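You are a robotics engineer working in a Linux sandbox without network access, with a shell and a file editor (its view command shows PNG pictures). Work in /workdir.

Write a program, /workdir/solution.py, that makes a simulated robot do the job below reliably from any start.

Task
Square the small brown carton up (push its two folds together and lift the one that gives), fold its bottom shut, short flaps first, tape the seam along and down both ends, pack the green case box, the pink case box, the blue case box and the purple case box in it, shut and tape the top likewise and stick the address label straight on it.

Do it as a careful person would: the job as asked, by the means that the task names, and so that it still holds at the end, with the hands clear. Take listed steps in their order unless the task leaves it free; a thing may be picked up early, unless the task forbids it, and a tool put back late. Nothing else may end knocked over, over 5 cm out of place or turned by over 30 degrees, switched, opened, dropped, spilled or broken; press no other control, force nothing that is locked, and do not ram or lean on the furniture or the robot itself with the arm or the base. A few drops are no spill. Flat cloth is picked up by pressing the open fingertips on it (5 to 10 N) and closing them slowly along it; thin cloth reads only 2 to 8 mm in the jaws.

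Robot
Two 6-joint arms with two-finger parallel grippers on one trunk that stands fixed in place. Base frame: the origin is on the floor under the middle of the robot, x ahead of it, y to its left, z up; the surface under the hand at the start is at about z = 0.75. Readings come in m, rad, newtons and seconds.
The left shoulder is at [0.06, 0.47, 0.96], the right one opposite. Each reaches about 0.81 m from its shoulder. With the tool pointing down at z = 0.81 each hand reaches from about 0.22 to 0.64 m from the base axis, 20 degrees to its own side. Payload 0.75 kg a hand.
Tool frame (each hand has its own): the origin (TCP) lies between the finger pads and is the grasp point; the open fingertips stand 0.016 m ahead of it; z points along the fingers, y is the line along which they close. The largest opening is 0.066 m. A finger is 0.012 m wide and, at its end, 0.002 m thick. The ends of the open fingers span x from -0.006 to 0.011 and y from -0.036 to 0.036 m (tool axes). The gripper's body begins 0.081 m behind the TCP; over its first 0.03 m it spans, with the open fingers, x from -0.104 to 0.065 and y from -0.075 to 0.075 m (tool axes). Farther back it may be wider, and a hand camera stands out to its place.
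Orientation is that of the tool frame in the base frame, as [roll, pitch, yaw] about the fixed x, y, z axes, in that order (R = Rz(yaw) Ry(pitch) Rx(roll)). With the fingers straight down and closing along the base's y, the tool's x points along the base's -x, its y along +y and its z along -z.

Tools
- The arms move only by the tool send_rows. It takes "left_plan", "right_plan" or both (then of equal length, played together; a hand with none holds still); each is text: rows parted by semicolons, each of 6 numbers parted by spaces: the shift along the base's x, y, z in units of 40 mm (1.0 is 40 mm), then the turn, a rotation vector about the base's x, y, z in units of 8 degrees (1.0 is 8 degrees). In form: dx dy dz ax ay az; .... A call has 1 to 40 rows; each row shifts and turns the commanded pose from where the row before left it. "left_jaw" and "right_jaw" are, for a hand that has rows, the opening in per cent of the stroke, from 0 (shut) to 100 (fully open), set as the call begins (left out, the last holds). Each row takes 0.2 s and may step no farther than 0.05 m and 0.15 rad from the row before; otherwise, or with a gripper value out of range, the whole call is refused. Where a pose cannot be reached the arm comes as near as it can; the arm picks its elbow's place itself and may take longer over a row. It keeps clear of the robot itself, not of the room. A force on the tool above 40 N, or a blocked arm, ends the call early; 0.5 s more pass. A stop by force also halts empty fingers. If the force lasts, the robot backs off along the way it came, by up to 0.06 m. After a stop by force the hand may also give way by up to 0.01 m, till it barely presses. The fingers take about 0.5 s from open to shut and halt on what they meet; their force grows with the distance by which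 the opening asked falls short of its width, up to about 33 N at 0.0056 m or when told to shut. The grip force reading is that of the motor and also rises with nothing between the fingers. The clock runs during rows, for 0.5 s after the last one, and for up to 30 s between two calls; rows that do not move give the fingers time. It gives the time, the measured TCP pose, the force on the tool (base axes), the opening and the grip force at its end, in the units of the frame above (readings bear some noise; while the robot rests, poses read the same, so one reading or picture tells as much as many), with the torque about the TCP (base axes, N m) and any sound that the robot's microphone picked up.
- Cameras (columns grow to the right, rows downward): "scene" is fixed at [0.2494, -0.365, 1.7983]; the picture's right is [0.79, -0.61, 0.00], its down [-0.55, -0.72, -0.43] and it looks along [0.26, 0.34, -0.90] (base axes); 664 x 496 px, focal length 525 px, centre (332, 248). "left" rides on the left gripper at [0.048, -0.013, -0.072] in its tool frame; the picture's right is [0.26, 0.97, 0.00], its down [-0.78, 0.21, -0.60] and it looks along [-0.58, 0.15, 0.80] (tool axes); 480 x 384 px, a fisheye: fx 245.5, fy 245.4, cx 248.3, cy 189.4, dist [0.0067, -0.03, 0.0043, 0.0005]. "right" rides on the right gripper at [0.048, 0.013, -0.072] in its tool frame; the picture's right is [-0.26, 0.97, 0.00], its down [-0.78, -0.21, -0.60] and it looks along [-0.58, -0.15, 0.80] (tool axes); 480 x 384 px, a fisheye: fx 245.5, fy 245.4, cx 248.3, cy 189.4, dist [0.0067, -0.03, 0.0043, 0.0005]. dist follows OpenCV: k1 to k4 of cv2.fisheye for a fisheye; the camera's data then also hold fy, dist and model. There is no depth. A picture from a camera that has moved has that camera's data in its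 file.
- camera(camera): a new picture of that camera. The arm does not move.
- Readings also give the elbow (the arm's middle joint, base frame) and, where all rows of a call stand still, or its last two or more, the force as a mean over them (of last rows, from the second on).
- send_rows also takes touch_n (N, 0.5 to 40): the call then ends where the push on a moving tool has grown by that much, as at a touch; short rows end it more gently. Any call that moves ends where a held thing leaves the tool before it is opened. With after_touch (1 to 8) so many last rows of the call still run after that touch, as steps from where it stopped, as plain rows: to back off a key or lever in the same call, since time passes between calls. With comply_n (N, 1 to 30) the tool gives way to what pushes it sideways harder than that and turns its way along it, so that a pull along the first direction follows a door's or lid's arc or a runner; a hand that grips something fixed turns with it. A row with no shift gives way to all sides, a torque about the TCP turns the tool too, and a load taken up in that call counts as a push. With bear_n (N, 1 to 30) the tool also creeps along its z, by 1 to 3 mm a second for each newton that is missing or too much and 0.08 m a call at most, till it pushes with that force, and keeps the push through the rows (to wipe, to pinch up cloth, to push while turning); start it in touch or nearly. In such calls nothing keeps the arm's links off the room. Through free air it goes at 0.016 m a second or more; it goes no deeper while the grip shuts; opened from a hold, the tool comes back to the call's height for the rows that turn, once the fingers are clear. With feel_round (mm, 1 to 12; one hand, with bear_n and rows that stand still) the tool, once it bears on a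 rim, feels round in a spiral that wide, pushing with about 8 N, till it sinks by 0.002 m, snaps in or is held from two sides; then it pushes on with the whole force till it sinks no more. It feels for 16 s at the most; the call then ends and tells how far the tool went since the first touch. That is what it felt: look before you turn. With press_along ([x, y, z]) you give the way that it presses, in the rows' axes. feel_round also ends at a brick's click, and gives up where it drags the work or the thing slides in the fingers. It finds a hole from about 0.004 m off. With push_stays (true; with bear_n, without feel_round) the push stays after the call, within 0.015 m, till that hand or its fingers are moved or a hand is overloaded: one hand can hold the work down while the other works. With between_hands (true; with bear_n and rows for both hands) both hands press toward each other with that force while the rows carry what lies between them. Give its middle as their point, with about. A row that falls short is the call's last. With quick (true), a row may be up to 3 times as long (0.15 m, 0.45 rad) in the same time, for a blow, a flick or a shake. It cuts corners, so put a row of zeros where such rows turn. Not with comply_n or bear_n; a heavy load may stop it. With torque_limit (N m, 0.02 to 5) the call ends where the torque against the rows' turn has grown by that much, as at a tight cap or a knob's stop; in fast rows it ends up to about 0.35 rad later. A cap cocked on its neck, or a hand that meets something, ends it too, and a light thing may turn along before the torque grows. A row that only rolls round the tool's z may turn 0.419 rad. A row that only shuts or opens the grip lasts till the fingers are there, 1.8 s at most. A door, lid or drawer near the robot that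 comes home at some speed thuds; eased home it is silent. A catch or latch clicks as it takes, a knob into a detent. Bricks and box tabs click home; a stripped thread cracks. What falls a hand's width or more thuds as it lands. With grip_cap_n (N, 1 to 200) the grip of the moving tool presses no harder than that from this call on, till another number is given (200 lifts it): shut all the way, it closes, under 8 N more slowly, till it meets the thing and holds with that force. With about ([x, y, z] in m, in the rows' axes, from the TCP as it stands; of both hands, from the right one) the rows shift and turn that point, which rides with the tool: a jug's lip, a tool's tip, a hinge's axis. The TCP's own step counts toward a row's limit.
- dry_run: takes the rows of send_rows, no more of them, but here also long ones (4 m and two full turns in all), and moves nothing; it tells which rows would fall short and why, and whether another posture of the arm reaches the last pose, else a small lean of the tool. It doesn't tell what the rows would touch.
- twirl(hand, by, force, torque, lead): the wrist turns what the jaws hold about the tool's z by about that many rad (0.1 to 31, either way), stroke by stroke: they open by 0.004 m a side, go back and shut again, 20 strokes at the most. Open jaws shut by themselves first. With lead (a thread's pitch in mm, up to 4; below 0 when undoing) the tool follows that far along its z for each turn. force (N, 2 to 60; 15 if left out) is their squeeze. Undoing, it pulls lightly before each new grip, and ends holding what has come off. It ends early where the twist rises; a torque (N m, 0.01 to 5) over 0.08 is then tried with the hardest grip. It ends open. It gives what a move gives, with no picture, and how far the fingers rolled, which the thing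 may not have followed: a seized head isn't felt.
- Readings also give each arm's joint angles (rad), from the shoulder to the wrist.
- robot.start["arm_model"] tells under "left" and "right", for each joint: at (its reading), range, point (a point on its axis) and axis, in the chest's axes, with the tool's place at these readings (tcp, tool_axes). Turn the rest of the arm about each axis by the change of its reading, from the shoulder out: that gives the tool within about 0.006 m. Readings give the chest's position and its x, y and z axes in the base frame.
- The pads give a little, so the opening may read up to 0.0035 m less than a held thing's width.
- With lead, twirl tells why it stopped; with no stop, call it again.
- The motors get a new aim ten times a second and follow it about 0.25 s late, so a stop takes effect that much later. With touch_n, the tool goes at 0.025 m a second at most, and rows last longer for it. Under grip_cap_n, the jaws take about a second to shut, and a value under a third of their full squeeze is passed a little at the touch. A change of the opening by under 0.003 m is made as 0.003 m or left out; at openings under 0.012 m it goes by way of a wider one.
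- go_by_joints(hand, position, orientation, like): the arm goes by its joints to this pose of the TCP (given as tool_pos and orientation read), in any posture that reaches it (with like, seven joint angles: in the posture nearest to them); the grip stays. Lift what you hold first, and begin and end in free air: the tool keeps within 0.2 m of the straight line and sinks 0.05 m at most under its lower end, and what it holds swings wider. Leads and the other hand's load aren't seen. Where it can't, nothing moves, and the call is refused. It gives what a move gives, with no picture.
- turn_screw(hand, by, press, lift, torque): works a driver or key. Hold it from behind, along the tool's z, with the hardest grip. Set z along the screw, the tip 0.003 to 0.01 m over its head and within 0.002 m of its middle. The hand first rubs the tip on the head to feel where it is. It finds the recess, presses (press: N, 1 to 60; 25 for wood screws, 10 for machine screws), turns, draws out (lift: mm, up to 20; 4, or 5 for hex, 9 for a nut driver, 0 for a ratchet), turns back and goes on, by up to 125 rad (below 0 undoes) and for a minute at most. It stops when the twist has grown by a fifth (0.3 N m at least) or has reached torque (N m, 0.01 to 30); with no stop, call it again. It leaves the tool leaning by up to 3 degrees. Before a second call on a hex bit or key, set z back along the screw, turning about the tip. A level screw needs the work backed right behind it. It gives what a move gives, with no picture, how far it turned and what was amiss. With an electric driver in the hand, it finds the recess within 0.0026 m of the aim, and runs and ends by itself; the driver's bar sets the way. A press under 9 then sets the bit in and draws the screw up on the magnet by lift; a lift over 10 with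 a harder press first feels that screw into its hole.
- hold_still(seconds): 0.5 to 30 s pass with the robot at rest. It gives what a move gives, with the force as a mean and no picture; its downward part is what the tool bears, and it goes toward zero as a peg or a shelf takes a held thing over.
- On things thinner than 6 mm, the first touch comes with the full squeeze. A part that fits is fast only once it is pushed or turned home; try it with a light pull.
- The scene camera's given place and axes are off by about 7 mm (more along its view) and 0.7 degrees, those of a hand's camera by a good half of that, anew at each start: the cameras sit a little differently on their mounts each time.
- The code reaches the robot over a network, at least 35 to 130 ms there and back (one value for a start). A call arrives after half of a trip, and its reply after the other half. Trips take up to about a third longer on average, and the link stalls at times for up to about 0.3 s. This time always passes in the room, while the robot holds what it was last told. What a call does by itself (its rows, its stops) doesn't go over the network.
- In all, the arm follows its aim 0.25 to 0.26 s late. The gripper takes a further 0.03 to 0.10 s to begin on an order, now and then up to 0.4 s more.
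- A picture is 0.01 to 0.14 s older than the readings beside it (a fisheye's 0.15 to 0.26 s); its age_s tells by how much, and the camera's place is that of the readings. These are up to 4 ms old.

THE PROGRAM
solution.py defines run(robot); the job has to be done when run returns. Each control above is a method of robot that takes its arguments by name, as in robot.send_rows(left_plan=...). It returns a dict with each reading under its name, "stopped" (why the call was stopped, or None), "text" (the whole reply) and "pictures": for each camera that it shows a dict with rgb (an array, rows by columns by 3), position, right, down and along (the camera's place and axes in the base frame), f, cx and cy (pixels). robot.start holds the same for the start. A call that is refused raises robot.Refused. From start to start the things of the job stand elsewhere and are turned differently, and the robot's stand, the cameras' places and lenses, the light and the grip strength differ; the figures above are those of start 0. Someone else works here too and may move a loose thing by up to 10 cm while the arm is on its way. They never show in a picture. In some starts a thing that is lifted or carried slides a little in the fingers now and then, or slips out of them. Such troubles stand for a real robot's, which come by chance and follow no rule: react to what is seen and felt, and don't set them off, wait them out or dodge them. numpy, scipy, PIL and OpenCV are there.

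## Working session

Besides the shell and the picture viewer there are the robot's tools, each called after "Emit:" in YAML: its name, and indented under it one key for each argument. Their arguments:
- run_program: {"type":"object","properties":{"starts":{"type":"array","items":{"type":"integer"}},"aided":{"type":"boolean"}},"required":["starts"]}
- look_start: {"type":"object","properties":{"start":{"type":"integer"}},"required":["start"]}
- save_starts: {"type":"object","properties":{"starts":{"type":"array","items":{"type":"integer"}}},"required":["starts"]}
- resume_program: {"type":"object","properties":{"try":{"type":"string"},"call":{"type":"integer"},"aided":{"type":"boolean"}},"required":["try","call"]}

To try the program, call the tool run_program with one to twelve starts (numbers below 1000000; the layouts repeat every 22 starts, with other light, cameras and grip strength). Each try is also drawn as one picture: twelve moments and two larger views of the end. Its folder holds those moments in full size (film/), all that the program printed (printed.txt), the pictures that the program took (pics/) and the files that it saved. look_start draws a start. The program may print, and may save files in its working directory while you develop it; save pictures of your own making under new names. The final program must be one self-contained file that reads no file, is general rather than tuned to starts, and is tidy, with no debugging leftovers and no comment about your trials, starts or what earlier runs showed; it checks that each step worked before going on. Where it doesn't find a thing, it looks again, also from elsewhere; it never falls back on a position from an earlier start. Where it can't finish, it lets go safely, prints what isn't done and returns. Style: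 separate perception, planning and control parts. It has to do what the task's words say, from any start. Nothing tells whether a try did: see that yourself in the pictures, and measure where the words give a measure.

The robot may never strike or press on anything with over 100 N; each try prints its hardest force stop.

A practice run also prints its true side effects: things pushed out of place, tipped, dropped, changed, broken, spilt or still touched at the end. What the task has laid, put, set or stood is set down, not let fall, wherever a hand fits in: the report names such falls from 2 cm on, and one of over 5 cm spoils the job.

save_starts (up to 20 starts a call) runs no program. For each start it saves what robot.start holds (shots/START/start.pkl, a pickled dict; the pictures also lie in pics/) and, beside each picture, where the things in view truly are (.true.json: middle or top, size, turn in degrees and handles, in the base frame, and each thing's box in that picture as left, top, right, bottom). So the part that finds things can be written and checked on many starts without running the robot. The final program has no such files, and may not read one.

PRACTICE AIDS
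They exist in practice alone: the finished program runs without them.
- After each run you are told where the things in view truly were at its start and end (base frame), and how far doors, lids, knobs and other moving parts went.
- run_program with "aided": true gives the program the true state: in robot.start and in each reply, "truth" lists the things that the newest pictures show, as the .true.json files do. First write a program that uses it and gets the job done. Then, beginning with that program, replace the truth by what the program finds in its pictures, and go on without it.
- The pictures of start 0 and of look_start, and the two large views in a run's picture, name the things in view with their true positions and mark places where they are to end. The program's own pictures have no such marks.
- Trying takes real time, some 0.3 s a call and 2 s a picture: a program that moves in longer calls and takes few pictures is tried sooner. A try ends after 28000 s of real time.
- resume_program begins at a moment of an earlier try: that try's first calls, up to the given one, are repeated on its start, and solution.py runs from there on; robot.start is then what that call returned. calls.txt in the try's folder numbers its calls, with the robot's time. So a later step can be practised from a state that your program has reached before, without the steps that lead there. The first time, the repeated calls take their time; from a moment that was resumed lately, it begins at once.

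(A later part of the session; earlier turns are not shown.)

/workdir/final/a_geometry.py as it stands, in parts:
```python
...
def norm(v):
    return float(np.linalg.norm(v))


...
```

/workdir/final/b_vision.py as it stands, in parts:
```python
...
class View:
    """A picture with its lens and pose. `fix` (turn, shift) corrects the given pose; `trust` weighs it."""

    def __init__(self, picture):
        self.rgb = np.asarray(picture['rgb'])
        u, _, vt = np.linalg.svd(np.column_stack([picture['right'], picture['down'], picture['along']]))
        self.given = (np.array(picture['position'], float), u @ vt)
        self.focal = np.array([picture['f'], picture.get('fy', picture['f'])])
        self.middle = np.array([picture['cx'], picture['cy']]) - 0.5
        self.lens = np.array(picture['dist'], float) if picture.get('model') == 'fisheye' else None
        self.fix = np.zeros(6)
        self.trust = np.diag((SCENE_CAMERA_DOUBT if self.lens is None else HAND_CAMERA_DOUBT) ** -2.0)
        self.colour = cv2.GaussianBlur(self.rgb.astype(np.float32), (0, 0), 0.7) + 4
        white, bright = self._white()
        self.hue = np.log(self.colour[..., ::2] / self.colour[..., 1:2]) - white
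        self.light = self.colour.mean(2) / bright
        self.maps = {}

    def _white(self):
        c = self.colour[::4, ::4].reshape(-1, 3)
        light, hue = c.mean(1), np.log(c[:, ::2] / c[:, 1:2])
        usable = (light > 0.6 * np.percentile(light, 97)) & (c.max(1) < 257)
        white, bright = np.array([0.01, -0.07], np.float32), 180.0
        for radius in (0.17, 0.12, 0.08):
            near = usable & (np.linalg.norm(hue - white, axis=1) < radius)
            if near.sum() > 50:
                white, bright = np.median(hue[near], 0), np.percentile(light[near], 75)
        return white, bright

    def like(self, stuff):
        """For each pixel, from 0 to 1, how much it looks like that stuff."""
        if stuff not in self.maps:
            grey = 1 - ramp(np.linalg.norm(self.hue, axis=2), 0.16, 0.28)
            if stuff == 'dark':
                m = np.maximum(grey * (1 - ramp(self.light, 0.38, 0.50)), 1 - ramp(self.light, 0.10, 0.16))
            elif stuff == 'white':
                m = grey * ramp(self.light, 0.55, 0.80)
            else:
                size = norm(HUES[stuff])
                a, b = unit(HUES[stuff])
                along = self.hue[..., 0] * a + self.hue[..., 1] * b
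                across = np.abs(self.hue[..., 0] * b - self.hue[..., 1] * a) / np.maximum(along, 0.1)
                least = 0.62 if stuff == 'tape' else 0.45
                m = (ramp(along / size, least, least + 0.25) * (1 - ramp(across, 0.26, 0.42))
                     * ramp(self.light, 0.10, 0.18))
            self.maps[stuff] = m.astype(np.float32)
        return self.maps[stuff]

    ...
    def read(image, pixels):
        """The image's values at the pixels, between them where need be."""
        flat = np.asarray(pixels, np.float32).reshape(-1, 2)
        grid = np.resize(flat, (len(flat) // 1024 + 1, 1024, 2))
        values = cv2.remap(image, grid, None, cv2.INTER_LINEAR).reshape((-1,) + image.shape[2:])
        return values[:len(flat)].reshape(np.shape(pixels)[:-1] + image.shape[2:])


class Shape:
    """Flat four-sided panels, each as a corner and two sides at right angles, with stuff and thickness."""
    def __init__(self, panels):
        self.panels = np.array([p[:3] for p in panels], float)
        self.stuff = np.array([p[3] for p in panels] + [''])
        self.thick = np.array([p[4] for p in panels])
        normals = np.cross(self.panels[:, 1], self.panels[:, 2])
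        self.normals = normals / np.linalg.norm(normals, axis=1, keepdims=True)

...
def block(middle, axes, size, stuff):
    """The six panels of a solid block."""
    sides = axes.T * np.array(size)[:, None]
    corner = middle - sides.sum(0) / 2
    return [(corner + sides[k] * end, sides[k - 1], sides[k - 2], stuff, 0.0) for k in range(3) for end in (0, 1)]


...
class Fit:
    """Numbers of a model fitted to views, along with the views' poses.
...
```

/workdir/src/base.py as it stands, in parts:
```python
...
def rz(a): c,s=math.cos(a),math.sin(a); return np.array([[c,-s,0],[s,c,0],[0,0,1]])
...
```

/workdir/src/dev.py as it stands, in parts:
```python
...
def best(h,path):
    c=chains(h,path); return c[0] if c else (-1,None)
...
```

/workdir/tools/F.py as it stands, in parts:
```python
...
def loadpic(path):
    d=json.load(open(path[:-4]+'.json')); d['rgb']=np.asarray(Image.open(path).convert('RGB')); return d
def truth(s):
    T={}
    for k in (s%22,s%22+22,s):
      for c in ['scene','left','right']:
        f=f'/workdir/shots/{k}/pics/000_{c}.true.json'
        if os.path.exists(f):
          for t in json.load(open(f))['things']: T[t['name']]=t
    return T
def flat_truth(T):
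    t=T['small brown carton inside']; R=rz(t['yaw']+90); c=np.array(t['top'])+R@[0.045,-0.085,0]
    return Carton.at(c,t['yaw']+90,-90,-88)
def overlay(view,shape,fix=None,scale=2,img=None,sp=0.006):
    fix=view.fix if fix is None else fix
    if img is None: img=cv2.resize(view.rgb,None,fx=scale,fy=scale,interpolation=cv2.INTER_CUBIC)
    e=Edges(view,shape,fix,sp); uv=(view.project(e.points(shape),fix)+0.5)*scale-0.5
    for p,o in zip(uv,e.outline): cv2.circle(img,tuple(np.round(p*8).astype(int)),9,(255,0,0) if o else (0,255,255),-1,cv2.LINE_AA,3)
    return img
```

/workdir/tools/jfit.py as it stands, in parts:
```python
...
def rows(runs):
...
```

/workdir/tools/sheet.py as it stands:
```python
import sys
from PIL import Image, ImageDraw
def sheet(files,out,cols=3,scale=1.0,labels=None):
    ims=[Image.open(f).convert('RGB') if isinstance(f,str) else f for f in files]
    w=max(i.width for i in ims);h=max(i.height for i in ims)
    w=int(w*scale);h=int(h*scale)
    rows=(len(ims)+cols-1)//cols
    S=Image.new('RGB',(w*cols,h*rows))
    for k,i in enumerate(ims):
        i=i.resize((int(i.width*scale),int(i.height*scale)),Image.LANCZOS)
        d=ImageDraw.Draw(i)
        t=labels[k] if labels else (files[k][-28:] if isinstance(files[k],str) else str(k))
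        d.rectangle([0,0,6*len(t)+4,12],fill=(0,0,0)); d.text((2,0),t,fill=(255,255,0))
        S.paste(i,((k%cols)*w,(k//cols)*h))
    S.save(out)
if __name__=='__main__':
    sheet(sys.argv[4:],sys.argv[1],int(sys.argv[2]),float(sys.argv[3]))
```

```bash
cd /workdir; for f in e27 e28 e30 e36 cal; do echo "== $f"; cat exp/$f.py; done
```

```text
== e27
def run(robot):
    b=Bot(robot); resume(b,'023_start1',21)
    c,s,n=stand_frame(b)
    pin=lambda c,psi,z: (c+rz(D(psi))@-X*0.087+Z*(0.0505+z),rz(D(psi))@frame([0,math.sin(D(15)),-math.cos(D(15))],y=-X))
    servo(b,'pin',again=1,right=[pin(c,30,0.115),pin(c,30,0.07)]); b.move(tag='_',right=(None,None),n=7,right_jaw=0,grip_cap_n=12)
    c1=np.array([0.43,-0.18,c[2]])
    servo(b,'slide',again=1,v=0.01,right=[pin(c+(c1-c)*f,30+16*f,0.076) for f in (0.33,0.66,1)])
    b.move(tag='_',right=(None,None),n=3,right_jaw=50,grip_cap_n=200); shift(b,'_',None,[0,0,60],n=4); shift(b,'_',None,[-40,-140,0],n=6)
    c,s,n=stand_frame(b)
    P=lambda a,nn,z: c+s*a/1e3+n*nn/1e3+Z*(0.0505+z/1e3)
    YAW={'left':0,'right':-14}
    def short(h,phi,out=0.0):
        e=s*SIDE[h]; a=D(phi); r=0.062
        tip=c+Z*0.047+e*0.12+r*(-e*math.sin(a)+Z*math.cos(a))+(e*math.cos(a)+Z*math.sin(a))*(0.007+out)
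        return low(rz(D(np.interp(phi,[0,30,70,85],[-28,-17,-5,0])*(h=='right')))@-e,tip,np.interp(phi,[0,90,140],[42,48,60]))
    def seq(f,args,**k): return {h:[f(h,*(a if isinstance(a,tuple) else (a,)),**k) for a in args] for h in SIDE}
    def fork(h,a,r,z,p,rho,g,F=0):
        e=s*SIDE[h]; m=-n*SIDE[h]; tip=c+e*a/1e3+m*(0.085-r/1e3)+Z*(0.0505+z/1e3)
        t=low(rz(D(YAW[h]))@-e,tip,p,180-rho,1,g/2e3+0.001)
        return pushing(b,h,t,[0,0,-F]) if F else t
    def jaws(g): return {h+'_jaw':g/.66 for h in SIDE}
    pre={h:short(h,0,0.02) for h in SIDE}
    travel(b,jaws={'left':0,'right':0},**{h:(pre[h][0]+s*SIDE[h]*0.005+Z*0.015,pre[h][1]) for h in SIDE}); reach(b,'pre',**pre)
    for tag,ph in (('70',(0,15,30,45,60,70)),('back',(50,30)),('150',(50,70,90,110,125,140,150))):
        b.move(tag='_',v=0.010,**seq(short,ph))
    box_truth(b); b.take(b.r.hold_still(seconds=10))
    b.move(tag='_',v=0.015,**seq(short,[120,100,80,(60,0.02),(40,0.04)]))
    c,s,n=stand_frame(b)
    b.move(tag='_',**jaws(66),**seq(fork,[(135,60,85,32,8,66)]))
    o=servo(b,'fork',again=1,**seq(fork,[(130,44,65,32,15,66),(100,42,45,32,15,66)]))
    servo(b,'_',off=o,v=0.01,**seq(fork,[(94,42,20,30,15,66),(92,42,5,30,20,66)]))
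    b.move(tag='down',v=0.01,**seq(fork,[(92,42,-5,30,25,66)],F=13)); box_truth(b)
    b.move(tag='r100',w=0.07,**seq(fork,[(92,r,-5,30,q,66) for q,r in ((35,42),(48,42),(60,43),(75,44),(90,45),(100,46))],F=13)); box_truth(b)
    for g in (56,48,40): b.move(tag='_',n=3,**jaws(g),**seq(fork,[(92,46,-5,30,100,g)],F=13))
    c,s,n=stand_frame(b)
    def onflap(sd,a,r,ph,gap=0):
        t=3.5+gap; ph=D(ph)
        return P(a,sd*(85-r*math.sin(ph)+t*math.cos(ph)),r*math.cos(ph)+t*math.sin(ph))
    nrm=lambda sd,ph: -sd*n*math.cos(D(ph))-Z*math.sin(D(ph))
    R=lambda tip: low(rz(D(-40))@s,tip,50,180,1,0)
    L=lambda tip,p=45,g=56: low(-s,tip+n*(g/2e3+0.002),p,180,1,0)
    b.move(tag='open',n=4,right_jaw=100,left=fork('left',92,46,-5,30,100,40,18),right=fork('right',92,44,4,30,90,66))
    b.move(tag='out',v=0.02,right=[fork('right',120,44,8,30,80,66),fork('right',150,44,20,30,70,66),R(P(-160,50,95))])
    box_truth(b)
    b.move(tag='_',right_jaw=0,right=[R(onflap(1,-60,80,25,60))])
    o=servo(b,'pre',again=1,right=R(onflap(1,0,62,28,12)))
    b.move(tag='near',v=0.01,right=[pushing(b,'right',R(onflap(1,0,62,ph,2)),nrm(1,ph)*6) for ph in (28,39,50,60,70,80,90)]+[pushing(b,'right',R(onflap(1,0,62,90)),-Z*14)])
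    box_truth(b)
    b.move(tag='open',n=4,left_jaw=100,left=fork('left',92,44,4,30,90,66))
    b.move(tag='out',v=0.02,left=[fork('left',120,44,8,30,80,66),fork('left',165,44,20,30,70,66),fork('left',165,30,90,35,60,66)])
    box_truth(b)
    b.move(tag='_',left_jaw=56/.66,left=[L(onflap(-1,120,90,30,50))])
    o=servo(b,'pre',again=1,left=L(onflap(-1,95,60,32,12)))
    b.move(tag='far',v=0.01,left=[pushing(b,'left',L(onflap(-1,95,60,ph),np.interp(ph,[44,90],[45,26])),nrm(-1,ph)*6) for ph in (32,44,52,60,70,80,90)]+[pushing(b,'left',L(onflap(-1,95,60,90),26),-Z*16)])
    box_truth(b)
    shift(b,'_',None,[0,0,120],n=5,right_jaw=70)
    box_truth(b)
    b.save()
== e28
def run(robot):
    b=Bot(robot); resume(b,'043_start1',-1)
    c=np.array([0.431,-0.112,0.886]); s=rz(D(48))@Y; n=np.cross(Z,s)
    P=lambda a,nn,z: c+s*a/1e3+n*nn/1e3+Z*(0.054+z/1e3)
    G=rz(D(5)); o=np.array([0.499,-0.503,0.779])+G@[0.1415,-0.0505,0]; tau=41
    R=G@frame([math.sin(D(tau)),0,-math.cos(D(tau))],y=[0,-1,0]); mid=o+G@[-0.19,0.0335,0]
    deep=(0.029-0.005-0.006*math.sin(D(tau)))/math.cos(D(tau))-0.016; p=mid+R[:,2]*deep
    print([np.degrees(q).astype(int) for q in ik('right',p,R)])
    Q=[Q for m,Q in chains('right',[(p+Z*z,R) for z in (0,.03,.06,.09,.12)]) if Q[0,3]+Q[0,5]<0][0]; print(np.degrees(Q).astype(int)[::2].tolist())
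    b.move(tag='_',right=(np.array([0.42,-0.42,1.05]),None),right_jaw=70); goq(b,'right',Q[-1])
    servo(b,'at',again=2,right=[(p+Z*0.07,R),(p+Z*0.03,R),(p,R)]); b.cam('right')
    b.move(right=(None,None),n=4,right_jaw=0,tag='grip'); gun_truth(b,G)
    shift(b,'_',None,[0,0,140],n=8); gun_truth(b,G); b.take(b.r.hold_still(seconds=6))
    _,_,ot,Gt=gun_truth(b,G) or (0,0,R.T@(o-p),R.T@G); b.cam('right')
    k2=holding(P(-200,0,0),gunaxes(s,65),ot,Gt); q0=near('right',b.cmd['right'],b.q('right')); q1=sol('right',k2)
    def gunat(q): p,R=fk('right',q); G=R@Gt; return p+R@ot,G
    qm=q0+(q1-q0)*[0.1,0.4,0.4,0.55,0.75,0]; qm[5]=D(-90)-qm[3]
    for a,e in ((q0,qm),(qm,q1)):
        for f in (0,.33,.66): o,G=gunat(a+(e-a)*f); print(np.round(o*1e3),'al %.0f up %.2f gz %.2f'%(math.degrees(math.asin(-G[2,0])),G[2,1],G[2,2]))
    travelq(b,'up',right=qm); gun_truth(b,gunat(qm)[1]); b.cam('right')
    travelq(b,'toA',right=q1); print(np.degrees(b.q('right')).astype(int))
    gun_truth(b,gunaxes(s,65)); b.cam('right')
    b.save()
== e30
def run(robot):
    b=Bot(robot); resume(b,'044_start1',-1)
    c=np.array([0.433,-0.111,0.886]); s=rz(D(48))@Y; n=np.cross(Z,s)
    P=lambda a,nn,z: c+s*a/1e3+n*nn/1e3+Z*(0.053+z/1e3)
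    _,_,ot,Gt=gun_truth(b,gunaxes(s,65),show=False)
    def gp(a,z,al,d=0): G=gunaxes(s,al); return holding(P(a,0,z)-G[:,1]*d/1e3,G,ot,Gt)
    off={}
    def go(a,z,al,d,**k):
        n0=len(b.log); servo(b,'_',off=off,right=gp(a,z,al,d),**k); h=[l[1].get('heard') for l in b.log[n0:] if l[1].get('heard')]; gap=b.last['right_finger_gap']; e=b.pose('right')[0]-gp(a,z,al,d)[0]
        g=gun_truth(b,gunaxes(s,al),show=False); T=b.truth; fl=[T['small brown carton %s bottom flap'%k]['now'] for k in ('front','back')]
        print('#%d'%n0,(a,z,al,d),'->',g and np.round([(g[0]-P(0,0,0))@e*1e3 for e in (s,n,Z)]).astype(int),g and 'al %.0f nod %.0f'%(math.degrees(math.asin(-g[1][2,0])),math.degrees(math.asin(g[3][1,0]))),'gap %.1f'%(gap*1e3),'e',np.round([e@u*1e3 for u in (s,n,Z)]).astype(int),h,fl,T['small brown carton inside']['top'][:2])
        return g
    g=go(-175,-48,78,0,again=1)
    if g: o,G,ot,Gt=g
    go(-150,-48,78,0,again=1)
    for x in ((-135,-48,82,15),(-135,-44,83,25),(-135,-40,84,35),(-135,-36,84,45),(-135,-15,78,45),(-133,3,72,45),(-122,11,66,45),(-100,12,64,45),(-78,12,62,45)):
        go(*x,gain=0,v=0.01)
    shift(b,'_',[0,0,70],n=6); shift(b,'_',[-10,30,20],n=3,left_jaw=0); go(-78,12,62,45,gain=0)
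    L=lambda z: low(rz(D(-50))@-s,P(20,-64,z+5),32,180,1,0)
    b.move(tag='_',left=[(b.cmd['left'][0]+[0.08,0.08,0],None),L(40)]); servo(b,'L',again=1,left=L(12))
    r=b.move(tag='press',left=(None,None),n=12,bear_n=12,press_along=[0,0,-1],push_stays=True); print(r['text'][:200])
    for x in ((-40,12,56,45),(0,12,52,45),(40,12,48,45),(80,12,44,45),(115,12,40,45),(130,6,36,40)):
        go(*x,gain=0,v=0.01)
    for x in ((128,-20,30,25),(120,-45,28,25),(120,-65,28,25)):
        go(*x,gain=0,v=0.01)
    for al in (40,50,60,70):
        go(128,-60,al,0,gain=0,v=0.01)
    go(175,-60,65,0,gain=0,v=0.01); go(200,20,60,0,gain=0,v=0.01)
    b.cam('left')
    b.save()
== e36
def run(robot):
    b=Bot(robot); resume(b,'049_start1',12)
    c=np.array([0.4157,-0.1153,0.886]); s=rz(D(53))@Y; n=np.cross(Z,s)
    P=lambda a,nn,z: c+s*a/1e3+n*nn/1e3+Z*(0.053+z/1e3)
    G=gunaxes(s,38); Gt=b.cmd['right'][1].T@G; ot=np.array([.096,.04,.152])
    def gp(a,z,al,d=(0,0)): G=gunaxes(s,al); return holding(P(a-d[1],-5,z)-G[:,1]*d[0]/1e3,G,ot,Gt)
    def go(a,z,al,d=(0,0),**k):
        n0=len(b.log); b.move(tag='_',right=gp(a,z,al,d),v=0.01,**k); h=[l[1].get('heard') for l in b.log[n0:] if l[1].get('heard')]; gap=b.last['right_finger_gap']; e=b.pose('right')[0]-gp(a,z,al,d)[0]; F=np.array(b.last['right_contact_force'])
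        g=gun_truth(b,gunaxes(s,al),show=False); T=b.truth
        print('#%d'%n0,(a,z,al,d),'->',g and np.round([(g[0]-P(0,0,0))@e*1e3 for e in (s,n,Z)]).astype(int),g and 'al %.0f nod %.0f'%(math.degrees(math.asin(-g[1][2,0])),math.degrees(math.asin(g[3][1,0]))),'e',np.round([e@u*1e3 for u in (s,n,Z)]).astype(int),'F %.0f %.0f'%(F@s,F[2]),h,T['small brown carton']['centre'])
        return g
    b.move(tag='press',left=(None,None),n=8,bear_n=18,press_along=[0,0,-1],push_stays=True)
    for x in ((126,14,32,(15,0)),(134,24,28,(5,0)),(146,26,25),(146,16,25),(136,16,25),(124,16,25),(114,16,25),(114,6,25),(114,-6,25),(114,-18,25),(114,-30,25),(114,-42,25),(114,-10,22),(114,15,20),(114,-10,15),(114,-40,10)): go(*x)
    for a in (150,180,205,225): go(a,-30,25)
    b.cmd['left']=b.pose('left'); shift(b,'_',[0,0,70],n=4,left_jaw=100); b.move(tag='_',left=(np.array([0.45,0.15,1.02]),None))
    b.move(tag='_',right=[gp(170,50,30),gp(60,70,35),gp(-60,70,50)])
    travel(b,left=at(P(190,0,-10),frame(-s-Z*0.6,x=Z))); b.cam('left'); box_truth(b)
    b.save()
== cal
def run(robot):
    b=Bot(robot); rng=np.random.default_rng(int(abs(b.cmd['left'][0][0])*1e4))
    look=np.array([-0.58,0,0.8])
    def pick(h):
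        while 1:
            p=np.array([rng.uniform(.28,.58),SIDE[h]*rng.uniform(.13,.40),rng.uniform(.93,1.15)])
            z=unit([rng.uniform(-.5,1.2),-SIDE[h]*rng.uniform(-.3,1.8),-1])
            R=frame(z,x=rng.normal(size=3)); c=R@look
            if c[2]>-0.4: continue
            g=p+c*(0.75-p[2])/c[2]
            if np.hypot(g[0]-.52,g[1]-.03)>0.22: continue
            Q=follow(h,b.q(h),between(b.cmd[h],(p,R),30))
            if Q is None or min(abs(q[4]) for q in Q)<0.3: continue
            if min((pp+RR@o)[1]*SIDE[h] for pp,RR in between(b.cmd[h],(p,R),8) for o in ([-.11,0,-.12],[.065,0,-.08],[0,.075,-.08],[0,-.075,-.08]))<0.02: continue
            return p,R
    for k in range(30):
        b.move(left=pick('left'),right=pick('right'),v=0.035,w=0.12,tag='_')
        for j in range(2):
            shift(b,'_',rng.normal(size=3)*(4+8*j),rng.normal(size=3)*(4+8*j),n=2)
        robot.hold_still(seconds=0.5)
        b.cam('left'); b.cam('right')
    for t,r,c in b.log:
        for p in (r.get('pictures') or {}).values(): p.pop('rgb',None)
    b.save()
```

View /workdir/start0/pics/000_scene.png

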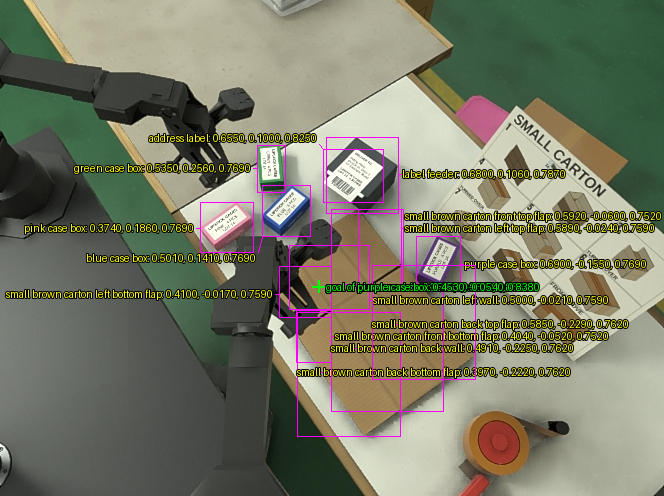

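```bash
cd /workdir; python3 - <<'E'
exec(open('tools/F.py').read())
T=truth(1)
for k,t in T.items(): print(k,{a:b for a,b in t.items() if a not in('name','box')})
print(json.load(open('shots/1/pics/000_scene.true.json')).keys())
E
ls runs/013_start1 runs/013_start1/pics | head -20
```

```text
green case box {'centre': [0.346, 0.102, 0.769], 'size': [0.1, 0.054, 0.038], 'yaw': -41.0, 'tilt': 0, 'foot_top_z': [0.75, 0.788]}
small brown carton inside {'top': [0.435, -0.085, 0.838], 'size': [0.228, 0.158], 'yaw': -90.0}
pink case box {'centre': [0.376, 0.24, 0.769], 'size': [0.1, 0.054, 0.038], 'yaw': 170.0, 'tilt': 0, 'foot_top_z': [0.75, 0.788]}
blue case box {'centre': [0.487, 0.139, 0.769], 'size': [0.1, 0.054, 0.038], 'yaw': 90.0, 'tilt': 0, 'foot_top_z': [0.75, 0.788]}
purple case box {'centre': [0.692, -0.273, 0.769], 'size': [0.1, 0.054, 0.038], 'yaw': -83.0, 'tilt': 0, 'foot_top_z': [0.75, 0.788]}
address label {'centre': [0.625, 0.16, 0.825], 'size': [0.076, 0.114, 0.0], 'yaw': -90.0, 'tilt': 0, 'foot_top_z': [0.824, 0.826]}
small brown carton back bottom flap {'centre': [0.386, -0.255, 0.762], 'handles': [[0.351, -0.294, 0.762]], 'moves': 'turns', 'axis': [0.0, -1.0, 0.0], 'pivot': [0.429, -0.255, 0.762], 'now': 0.0, 'shut_open': [90.0, 0.0]}
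small brown carton front bottom flap {'centre': [0.386, -0.085, 0.752], 'handles': [[0.351, -0.046, 0.752]], 'moves': 'turns', 'axis': [0.0, 1.0, 0.0], 'pivot': [0.429, -0.085, 0.752], 'now': 0.0, 'shut_open': [90.0, 0.0]}
small brown carton back wall {'centre': [0.48, -0.255, 0.762], 'moves': 'turns', 'axis': [-1.0, 0.0, 0.0], 'pivot': [0.48, -0.375, 0.76], 'now': 178.0, 'shut_open': [90.0, 0.0]}
small brown carton left bottom flap {'centre': [0.39, -0.05, 0.759], 'handles': [[0.355, -0.077, 0.76]], 'moves': 'turns', 'axis': [0.0, -1.0, 0.03], 'pivot': [0.433, -0.05, 0.759], 'now': 0.0, 'shut_open': [90.0, 0.0]}
small brown carton left wall {'centre': [0.48, -0.05, 0.759], 'moves': 'turns', 'axis': [-1.0, 0.0, 0.0], 'pivot': [0.48, -0.135, 0.76], 'now': 2.0, 'shut_open': [90.0, 0.0]}
small brown carton back top flap {'centre': [0.574, -0.255, 0.762], 'handles': [[0.609, -0.255, 0.762]], 'moves': 'turns', 'axis': [0.0, 1.0, 0.0], 'pivot': [0.531, -0.255, 0.762], 'now': 0.0, 'shut_open': [90.0, 0.0]}
small brown carton front top flap {'centre': [0.574, -0.085, 0.752], 'handles': [[0.609, -0.085, 0.752]], 'moves': 'turns', 'axis': [0.0, -1.0, 0.0], 'pivot': [0.531, -0.085, 0.752], 'now': 0.0, 'shut_open': [90.0, 0.0]}
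small brown carton left top flap {'centre': [0.57, -0.05, 0.759], 'handles': [[0.605, -0.05, 0.759]], 'moves': 'turns', 'axis': [0.0, 1.0, -0.03], 'pivot': [0.527, -0.05, 0.759], 'now': 0.0, 'shut_open': [90.0, 0.0]}
red tape gun {'centre': [0.499, -0.503, 0.779], 'size': [0.307, 0.125, 0.058], 'yaw': 5.0, 'tilt': 0, 'foot_top_z': [0.75, 0.808], 'handles': [[0.407, -0.528, 0.779]]}
label feeder {'centre': [0.651, 0.16, 0.787], 'size': [0.12, 0.118, 0.075], 'yaw': -90.0, 'tilt': 0, 'foot_top_z': [0.75, 0.825]}
small brown carton {'centre': [0.48, -0.085, 0.752], 'size': [0.24, 0.101, 0.004], 'yaw': -90.0, 'tilt': 0, 'foot_top_z': [0.75, 0.753]}
dict_keys(['time_s', 'things'])
runs/013_start1:
calls.txt
film
film.png
log.pkl
pics
printed.txt
solution.py

runs/013_start1/pics:
000_left.json
000_left.png
000_right.json
000_right.png
000_scene.json
000_scene.png
006_left.json
006_left.png
007_right.json
007_right.png
```

```bash
cd /workdir; cat >> tools/F.py <<'E'
def world_truth(T,flat=True):
    P=[]
    if flat:
        s=flat_truth(T).shape; P+=[(*p,'card',CARD) for p in s.panels]
    for c in COLOURS:
        t=T.get(c+' case box')
        if t: P+=block(np.array(t['centre']),rz(t['yaw']),BOX,c)
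    return Shape(P)
E
python3 - <<'E'
exec(open('tools/F.py').read())
ims=[]
for s,c in ((1,'left'),(1,'right'),(1,'scene'),(7,'left'),(7,'right'),(7,'scene')):
    T=truth(s); v=View(loadpic(f'shots/{s}/pics/000_{c}.png')); W=world_truth(T)
    t=time.time(); f=Fit(lambda n:W,[0],[0],[v],reaches=(24,16,12,8,5,3,3)); print(s,c,np.degrees(f.fixes[0][:3]),f.fixes[0][3:]*1e3,round(f.match,2),f.seen,round(time.time()-t,2))
    ims.append(overlay(v,W,f.fixes[0]))
sheet(ims,'view/a.png',3,0.55)
E
```

```text
1 left [-4.507   1.2307  3.2845] [ 1.3807 -1.3324  5.8094] 0.87 390 0.15
1 right [ 0.376   2.1364 -2.1488] [ 5.3725 -0.9113 -0.7404] 0.9 328 0.17
1 scene [0.0063 0.6203 0.488 ] [-3.3942 -2.0392 12.8319] 0.95 515 0.24
7 left [ 0.2945  2.2379 -2.8052] [-1.3492  1.3911 -0.3739] 0.92 410 0.19
7 right [-1.9526 -1.5202 -2.2528] [ 1.967   0.0695 -1.6252] 0.28 104 0.17
7 scene [-0.5813  0.5881 -0.0658] [-3.5517 -1.5078 11.4121] 0.91 449 0.28Traceback (most recent call last):
  File "<stdin>", line 7, in <module>
  File "/workdir/tools/sheet.py", line 5, in sheet
    w=max(i.width for i in ims);h=max(i.height for i in ims)
  File "/workdir/tools/sheet.py", line 5, in <genexpr>
    w=max(i.width for i in ims);h=max(i.height for i in ims)
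          ^^^^^^^
AttributeError: 'numpy.ndarray' object has no attribute 'width'
```

View /workdir/view/a.png

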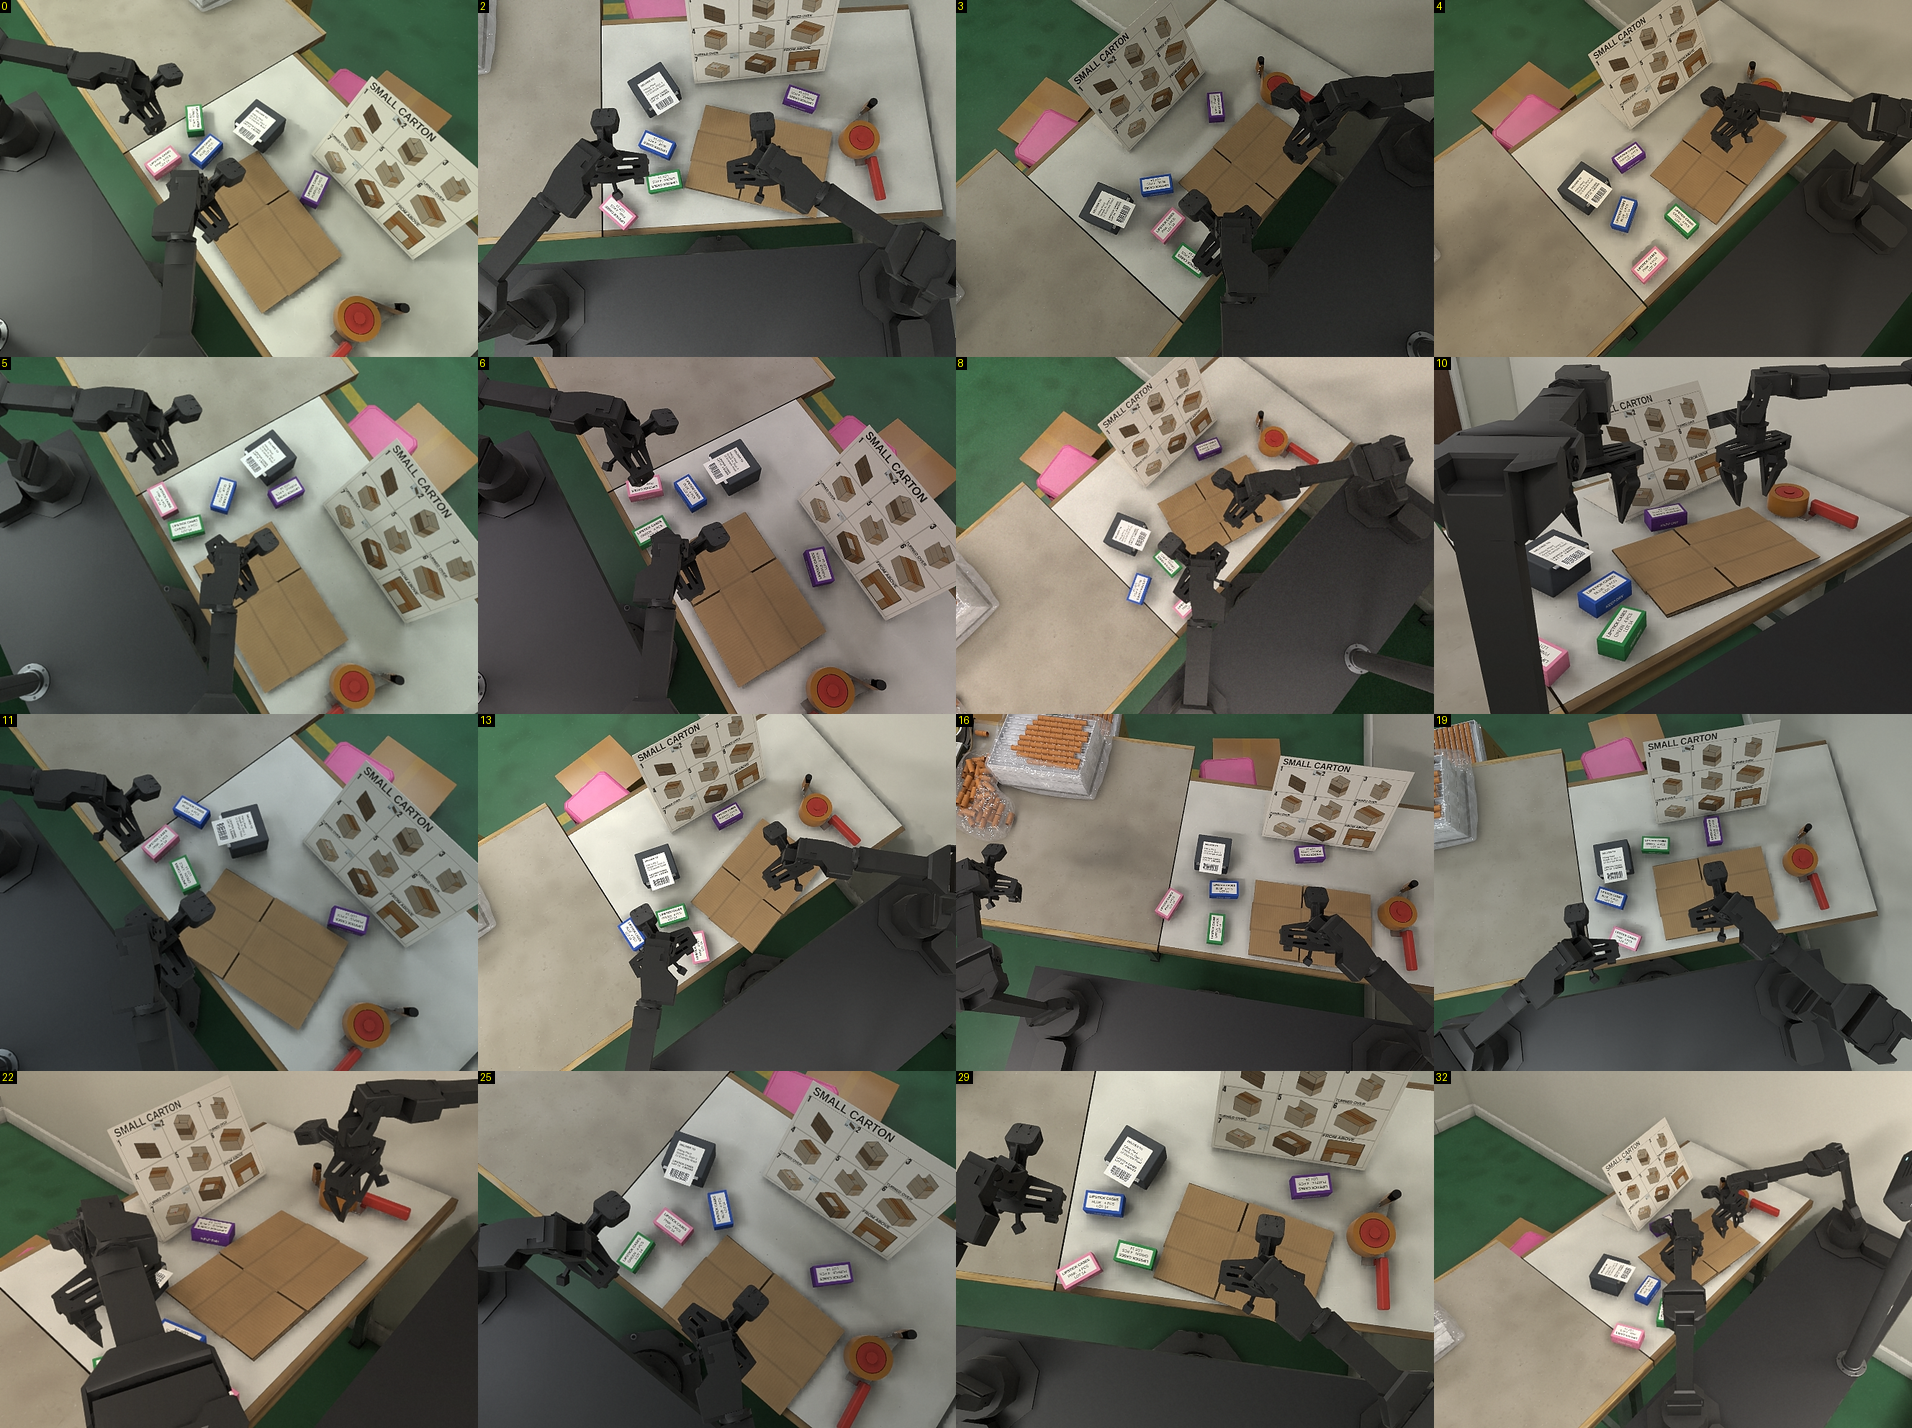

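```bash
cd /workdir; cat tools/sheet.py; sed -i 's/^    w=max(i.width for i in ims)/    ims=[i if hasattr(i,"width") else Image.fromarray(i) for i in ims]\n    w=max(i.width for i in ims)/' tools/sheet.py
python3 - <<'E'
exec(open('tools/F.py').read())
ims=[]
for s,c in ((1,'left'),(1,'right'),(7,'left'),(7,'right')):
    T=truth(s); v=View(loadpic(f'shots/{s}/pics/000_{c}.png')); W=world_truth(T)
    t=time.time(); f=Fit(lambda n:W,[0],[0],[v],reaches=(24,16,12,8,5,3,3)); print(s,c,np.degrees(f.fixes[0][:3]),f.fixes[0][3:]*1e3,round(f.match,2),f.seen,round(time.time()-t,2))
    ims.append(overlay(v,W,f.fixes[0]))
sheet(ims,'view/a.png',2,0.8)
E
```

```text
import sys
from PIL import Image, ImageDraw
def sheet(files,out,cols=3,scale=1.0,labels=None):
    ims=[Image.open(f).convert('RGB') if isinstance(f,str) else f for f in files]
    w=max(i.width for i in ims);h=max(i.height for i in ims)
    w=int(w*scale);h=int(h*scale)
    rows=(len(ims)+cols-1)//cols
    S=Image.new('RGB',(w*cols,h*rows))
    for k,i in enumerate(ims):
        i=i.resize((int(i.width*scale),int(i.height*scale)),Image.LANCZOS)
        d=ImageDraw.Draw(i)
        t=labels[k] if labels else (files[k][-28:] if isinstance(files[k],str) else str(k))
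        d.rectangle([0,0,6*len(t)+4,12],fill=(0,0,0)); d.text((2,0),t,fill=(255,255,0))
        S.paste(i,((k%cols)*w,(k//cols)*h))
    S.save(out)
if __name__=='__main__':
    sheet(sys.argv[4:],sys.argv[1],int(sys.argv[2]),float(sys.argv[3]))
1 left [-4.507   1.2307  3.2845] [ 1.3807 -1.3324  5.8094] 0.87 390 0.14
1 right [ 0.376   2.1364 -2.1488] [ 5.3725 -0.9113 -0.7404] 0.9 328 0.16
7 left [ 0.2945  2.2379 -2.8052] [-1.3492  1.3911 -0.3739] 0.92 410 0.18
7 right [-1.9526 -1.5202 -2.2528] [ 1.967   0.0695 -1.6252] 0.28 104 0.17
```

View /workdir/view/a.png

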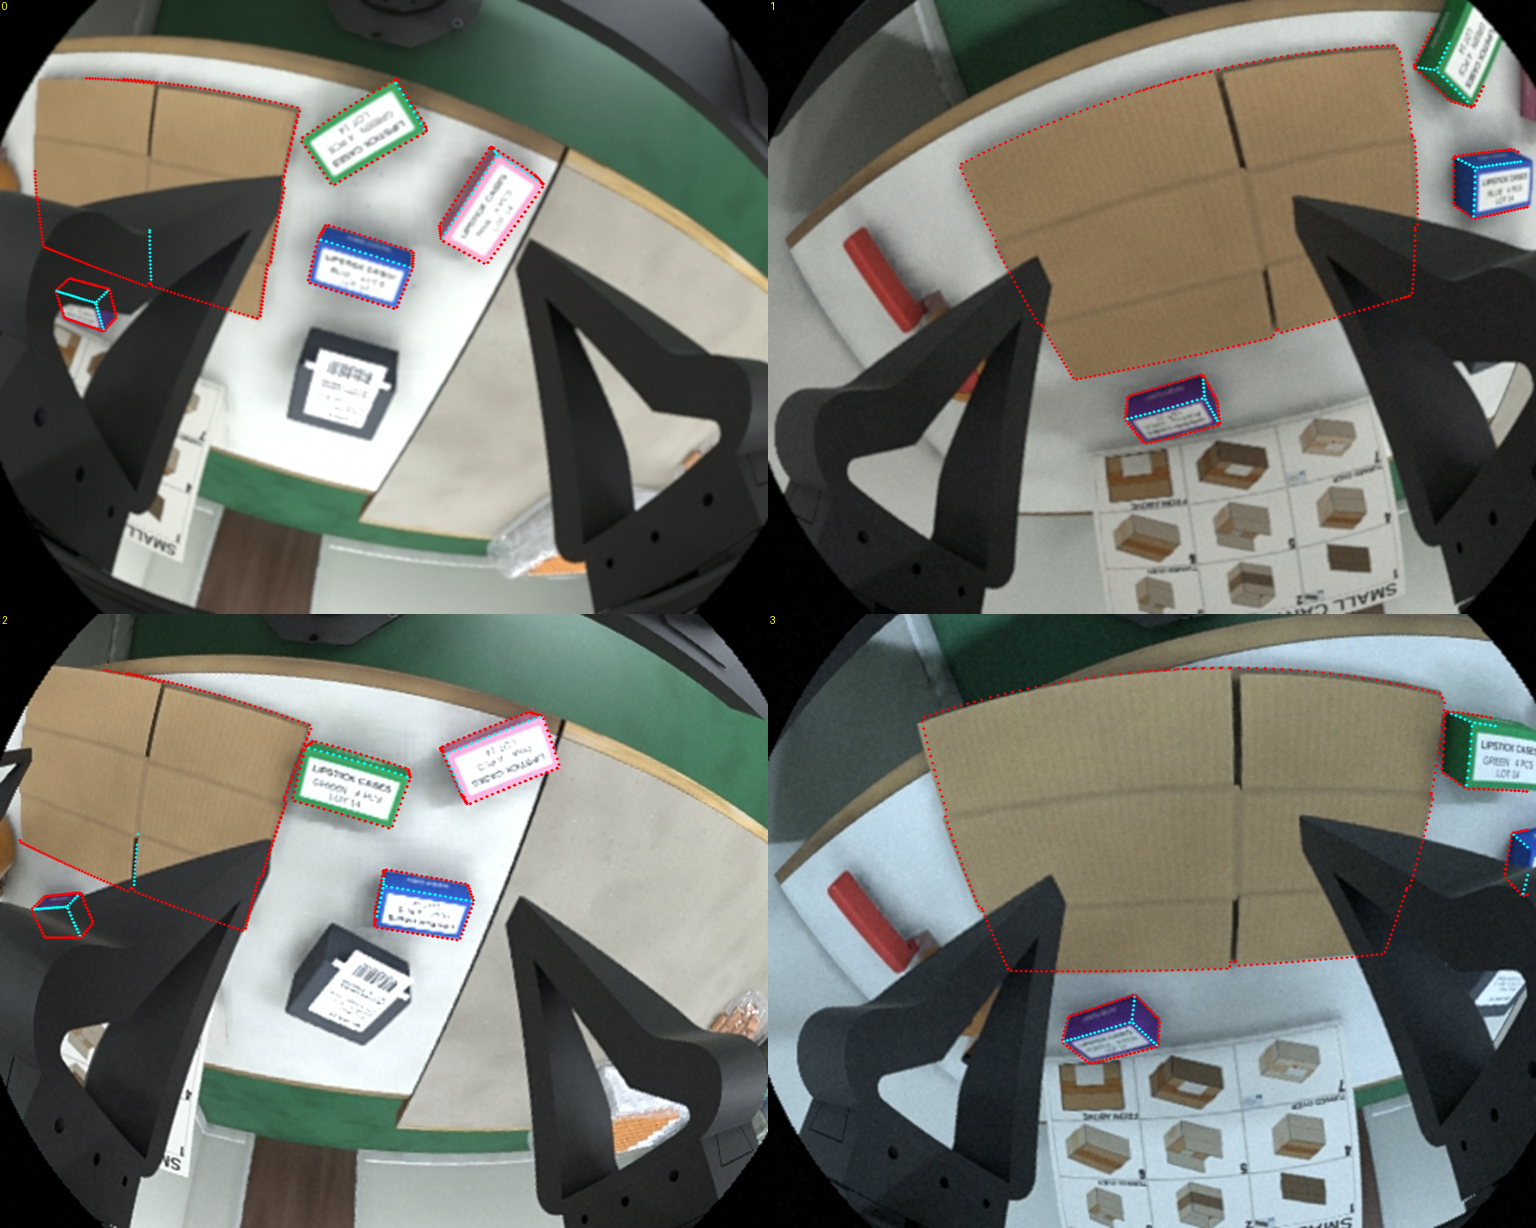

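```bash
cd /workdir; python3 - <<'E'
import re
s=open('final/b_vision.py').read()
old=s[s.index("    def _white(self):"):s.index("    def like(self")]
new='''    def _white(self, white):
        """The hue of white (found among the lightest pixels unless it is given), and its brightness."""
        c = self.colour[::4, ::4].reshape(-1, 3)
        c = c[c.max(1) < 257]
        hue, dimmest = np.log(c[:, ::2] / c[:, 1:2]), c.min(1)
        if white is None:
            white = np.median(hue[dimmest >= np.percentile(dimmest, 94)], 0)
        grey = (np.linalg.norm(hue - white, axis=1) < 0.1) & (dimmest > 0.5 * np.percentile(dimmest, 97))
        return white, np.percentile(c[grey].mean(1), 75) if grey.sum() > 50 else 190.0

'''
s=s.replace(old,new).replace("def __init__(self, picture):","def __init__(self, picture, white=None):").replace("        white, bright = self._white()\n        self.hue = np.log(self.colour[..., ::2] / self.colour[..., 1:2]) - white","        self.white, bright = self._white(white)\n        self.bright = bright\n        self.hue = np.log(self.colour[..., ::2] / self.colour[..., 1:2]) - self.white")
open('final/b_vision.py','w').write(s)
E
cat > tools/calfit.py <<'E'
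exec(open('tools/F.py').read())
out={}
for s in (1,7):
    run=f'runs/013_start{s}'; L=pickle.load(open(run+'/log.pkl','rb')); T=truth(s); W=world_truth(T); mid=np.array([0.5,0.03,0.75])
    for h in HANDS:
        fs=sorted(glob.glob(f'{run}/pics/*_{h}.png')); recs=[l[1] for l in L if h in (l[1].get('pictures') or {})]
        print(s,h,len(fs),len(recs)); rows=[]; last=None
        for f,r,k in zip(fs,recs,range(99)):
            i=[j for j,l in enumerate(L) if l[1] is r][0]
            while h+'_tool_pos' not in L[i][1]: i-=1
            r=L[i][1]; R=Rotation.from_euler('xyz',r[h+'_orientation']).as_matrix(); p=np.array(r[h+'_tool_pos']); q=np.delete(r[h+'_joint angles'],2)
            v=View(loadpic(f)); best=None
            for g in ([np.zeros(3)] if last is None else [R@last,np.zeros(3)]):
                v.fix[:3]=g; v.trust=np.diag(np.array([.06,.06,.06,.01,.01,.01])**-2)
                F=Fit(lambda n:W,[0],[0],[v],reaches=(24,16,12,8,5,3,3))
                if best is None or F.match>best.match: best=F
                if best.match>0.75: break
            F=best
            if F.match>0.6 and F.seen>150:
                last=R.T@F.fixes[0][:3] if last is None else 0.7*last+0.3*R.T@F.fixes[0][:3]
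                rows.append(dict(q=q,p=p,R=R,fix=F.fixes[0],cov=F.covariance,cam=v.given,white=v.white,bright=v.bright,f=f))
            if k<8: print('  ',round(F.match,2),F.seen,np.round(np.degrees(R.T@F.fixes[0][:3]),1),np.round(F.fixes[0][3:]*1e3,1),np.round(np.sqrt(np.diag(F.covariance))*[57,57,57,1e3,1e3,1e3],1),np.round(v.white,2),int(v.bright))
        out[s,h]=rows; print(len(rows))
pickle.dump(out,open('view/cal.pkl','wb'))
E
python3 tools/calfit.py
```

```text
1 left 31 31
   0.87 395 [ 4.6  1.8 -3.3] [ 4.6 -1.2  8. ] [0.2 0.3 0.1 2.  1.6 1.2] [-0.02 -0.02] 213
   0.93 499 [ 3.3  2.3 -5.6] [ 4.5 21.2 -1. ] [0.1 0.2 0.1 0.9 0.6 0.7] [-0.02 -0.02] 198
   0.86 447 [ 3.6  3.  -4.2] [ 2.4 17.2  4. ] [0.2 0.2 0.1 1.7 1.  1.6] [-0.02 -0.02] 178
   0.9 339 [ 3.1 -3.7 -3. ] [ 4.6 -0.2  1.8] [0.2 0.3 0.1 1.4 0.8 1.2] [-0.02 -0.02] 181
   0.88 474 [ 5.1 -1.3 -3.3] [9.7 9.7 3.2] [0.1 0.2 0.1 1.4 0.6 1. ] [-0.03 -0.02] 174
   0.89 433 [ 1.8  2.9 -6.1] [-4.5 20.6  0.4] [0.1 0.2 0.1 1.2 0.6 1.1] [-0.03 -0.02] 192
   0.9 477 [ 3.5  0.1 -6.3] [ 0.7 22.5 -4.3] [0.1 0.2 0.1 0.8 0.4 0.6] [-0.02 -0.01] 188
   0.93 372 [ 2.   4.9 -3.4] [ 1.4 19.3  2. ] [0.1 0.2 0.1 1.  0.6 0.9] [-0.02 -0.02] 186
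31
1 right 31 31
   0.89 328 [-0.4  2.3  2.1] [ 6.5 -0.6 -0.2] [0.2 0.2 0.1 1.2 1.8 0.7] [-0.02 -0.02] 183
   0.82 421 [-0.   2.3  1.6] [ 1.5 -4.9 -0.9] [0.1 0.2 0.1 1.7 0.9 0.6] [-0.03 -0.02] 204
   0.8 444 [-1.  -1.1  1.1] [-1.9 -2.5 -4. ] [0.2 0.3 0.1 2.2 1.  1.1] [-0.02 -0.02] 188
   0.85 398 [0.9 2.1 1.7] [-0.3 -7.9 -3.5] [0.2 0.4 0.1 3.8 2.3 0.9] [-0.02 -0.02] 182
   0.92 425 [1.9 1.5 2.8] [ 7.4 -7.2 -2.4] [0.2 0.3 0.1 2.2 2.  0.8] [-0.03 -0.02] 199
   0.76 218 [-1.2 -0.7  2.6] [-0.   0.5 -3.2] [0.2 0.3 0.1 1.2 1.2 2.4] [-0.02 -0.02] 175
   0.83 467 [-1.4  1.4  1.4] [-1.  -5.5 -2.2] [0.2 0.3 0.1 2.9 1.7 1.4] [-0.02 -0.02] 174
   0.83 230 [-1.3  0.4  2.3] [ 1.1 -0.4 -3.9] [0.3 0.3 0.1 1.5 2.5 1.5] [-0.02 -0.02] 192
31
7 left 31 31
   0.92 422 [-0.2  2.   2.9] [-2.5  2.3 -1.4] [0.2 0.3 0.1 1.9 1.3 1.2] [-0.03  0.01] 223
   0.92 474 [-0.3  1.7  2.8] [-2.7 -0.8  3.1] [0.2 0.3 0.1 2.3 1.2 1.1] [-0.03  0.01] 214
   0.86 294 [0.3 1.2 2.1] [-4.6  2.5 -1.2] [0.1 0.2 0.1 0.7 0.7 0.8] [-0.02  0.  ] 225
   0.88 461 [-0.6  1.3  2.2] [-1.3 -1.3  1.8] [0.1 0.2 0.1 1.4 1.1 1. ] [-0.03  0.  ] 215
   0.85 448 [-0.7 -0.4  2.1] [ 7.8 -2.2 -0.5] [0.1 0.2 0.  1.2 0.7 0.7] [-0.03  0.01] 224
   0.86 325 [-1.1  0.3  2.3] [ 6.7 -4.3  1.7] [0.1 0.2 0.1 1.6 0.8 0.7] [-0.04 -0.  ] 215
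   0.83 322 [-0.3  1.   1.9] [-2.4 -2.8 -0.4] [0.1 0.2 0.1 1.2 0.9 1.3] [-0.03  0.01] 197
   0.93 465 [-0.3 -0.3  2.2] [8.1 0.1 0.2] [0.1 0.2 0.  1.3 0.6 0.6] [-0.02  0.  ] 218
31
7 right 31 31
   0.83 249 [ 2.  -2.2  2.8] [-0.8  3.  -4.9] [0.2 0.2 0.1 0.9 1.6 0.7] [-0.11  0.06] 205
   0.86 383 [ 4.1 -0.7  4.1] [-8.5  7.8  1.7] [0.2 0.3 0.1 1.5 0.6 1.3] [-0.11  0.05] 220
   0.78 276 [-2.7 -2.1  3. ] [-4.8  7.8 -5.8] [0.1 0.3 0.1 1.3 0.8 1.2] [-0.13  0.06] 194
   0.75 422 [-1.4 -1.6  0.7] [-12.4   8.9  -3.4] [0.2 0.3 0.1 2.9 1.4 2. ] [-0.11  0.05] 218
   0.83 436 [ 3.2 -1.4  3. ] [-5.5  4.9 -8.9] [0.2 0.3 0.1 2.4 1.3 1.4] [-0.11  0.05] 209
   0.73 363 [-2.6 -0.9  0.8] [-8.   8.7 -1.5] [0.2 0.2 0.1 1.8 0.8 2. ] [-0.12  0.05] 210
   0.85 460 [ 1.7 -0.4  0.7] [-5.9  4.5 -7.9] [0.2 0.3 0.1 2.4 1.6 1.6] [-0.11  0.05] 211
   0.8 386 [ 1.9 -0.2  0.7] [-5.4  1.9 -6.7] [0.1 0.3 0.1 1.4 1.2 1.4] [-0.11  0.06] 217
31
```

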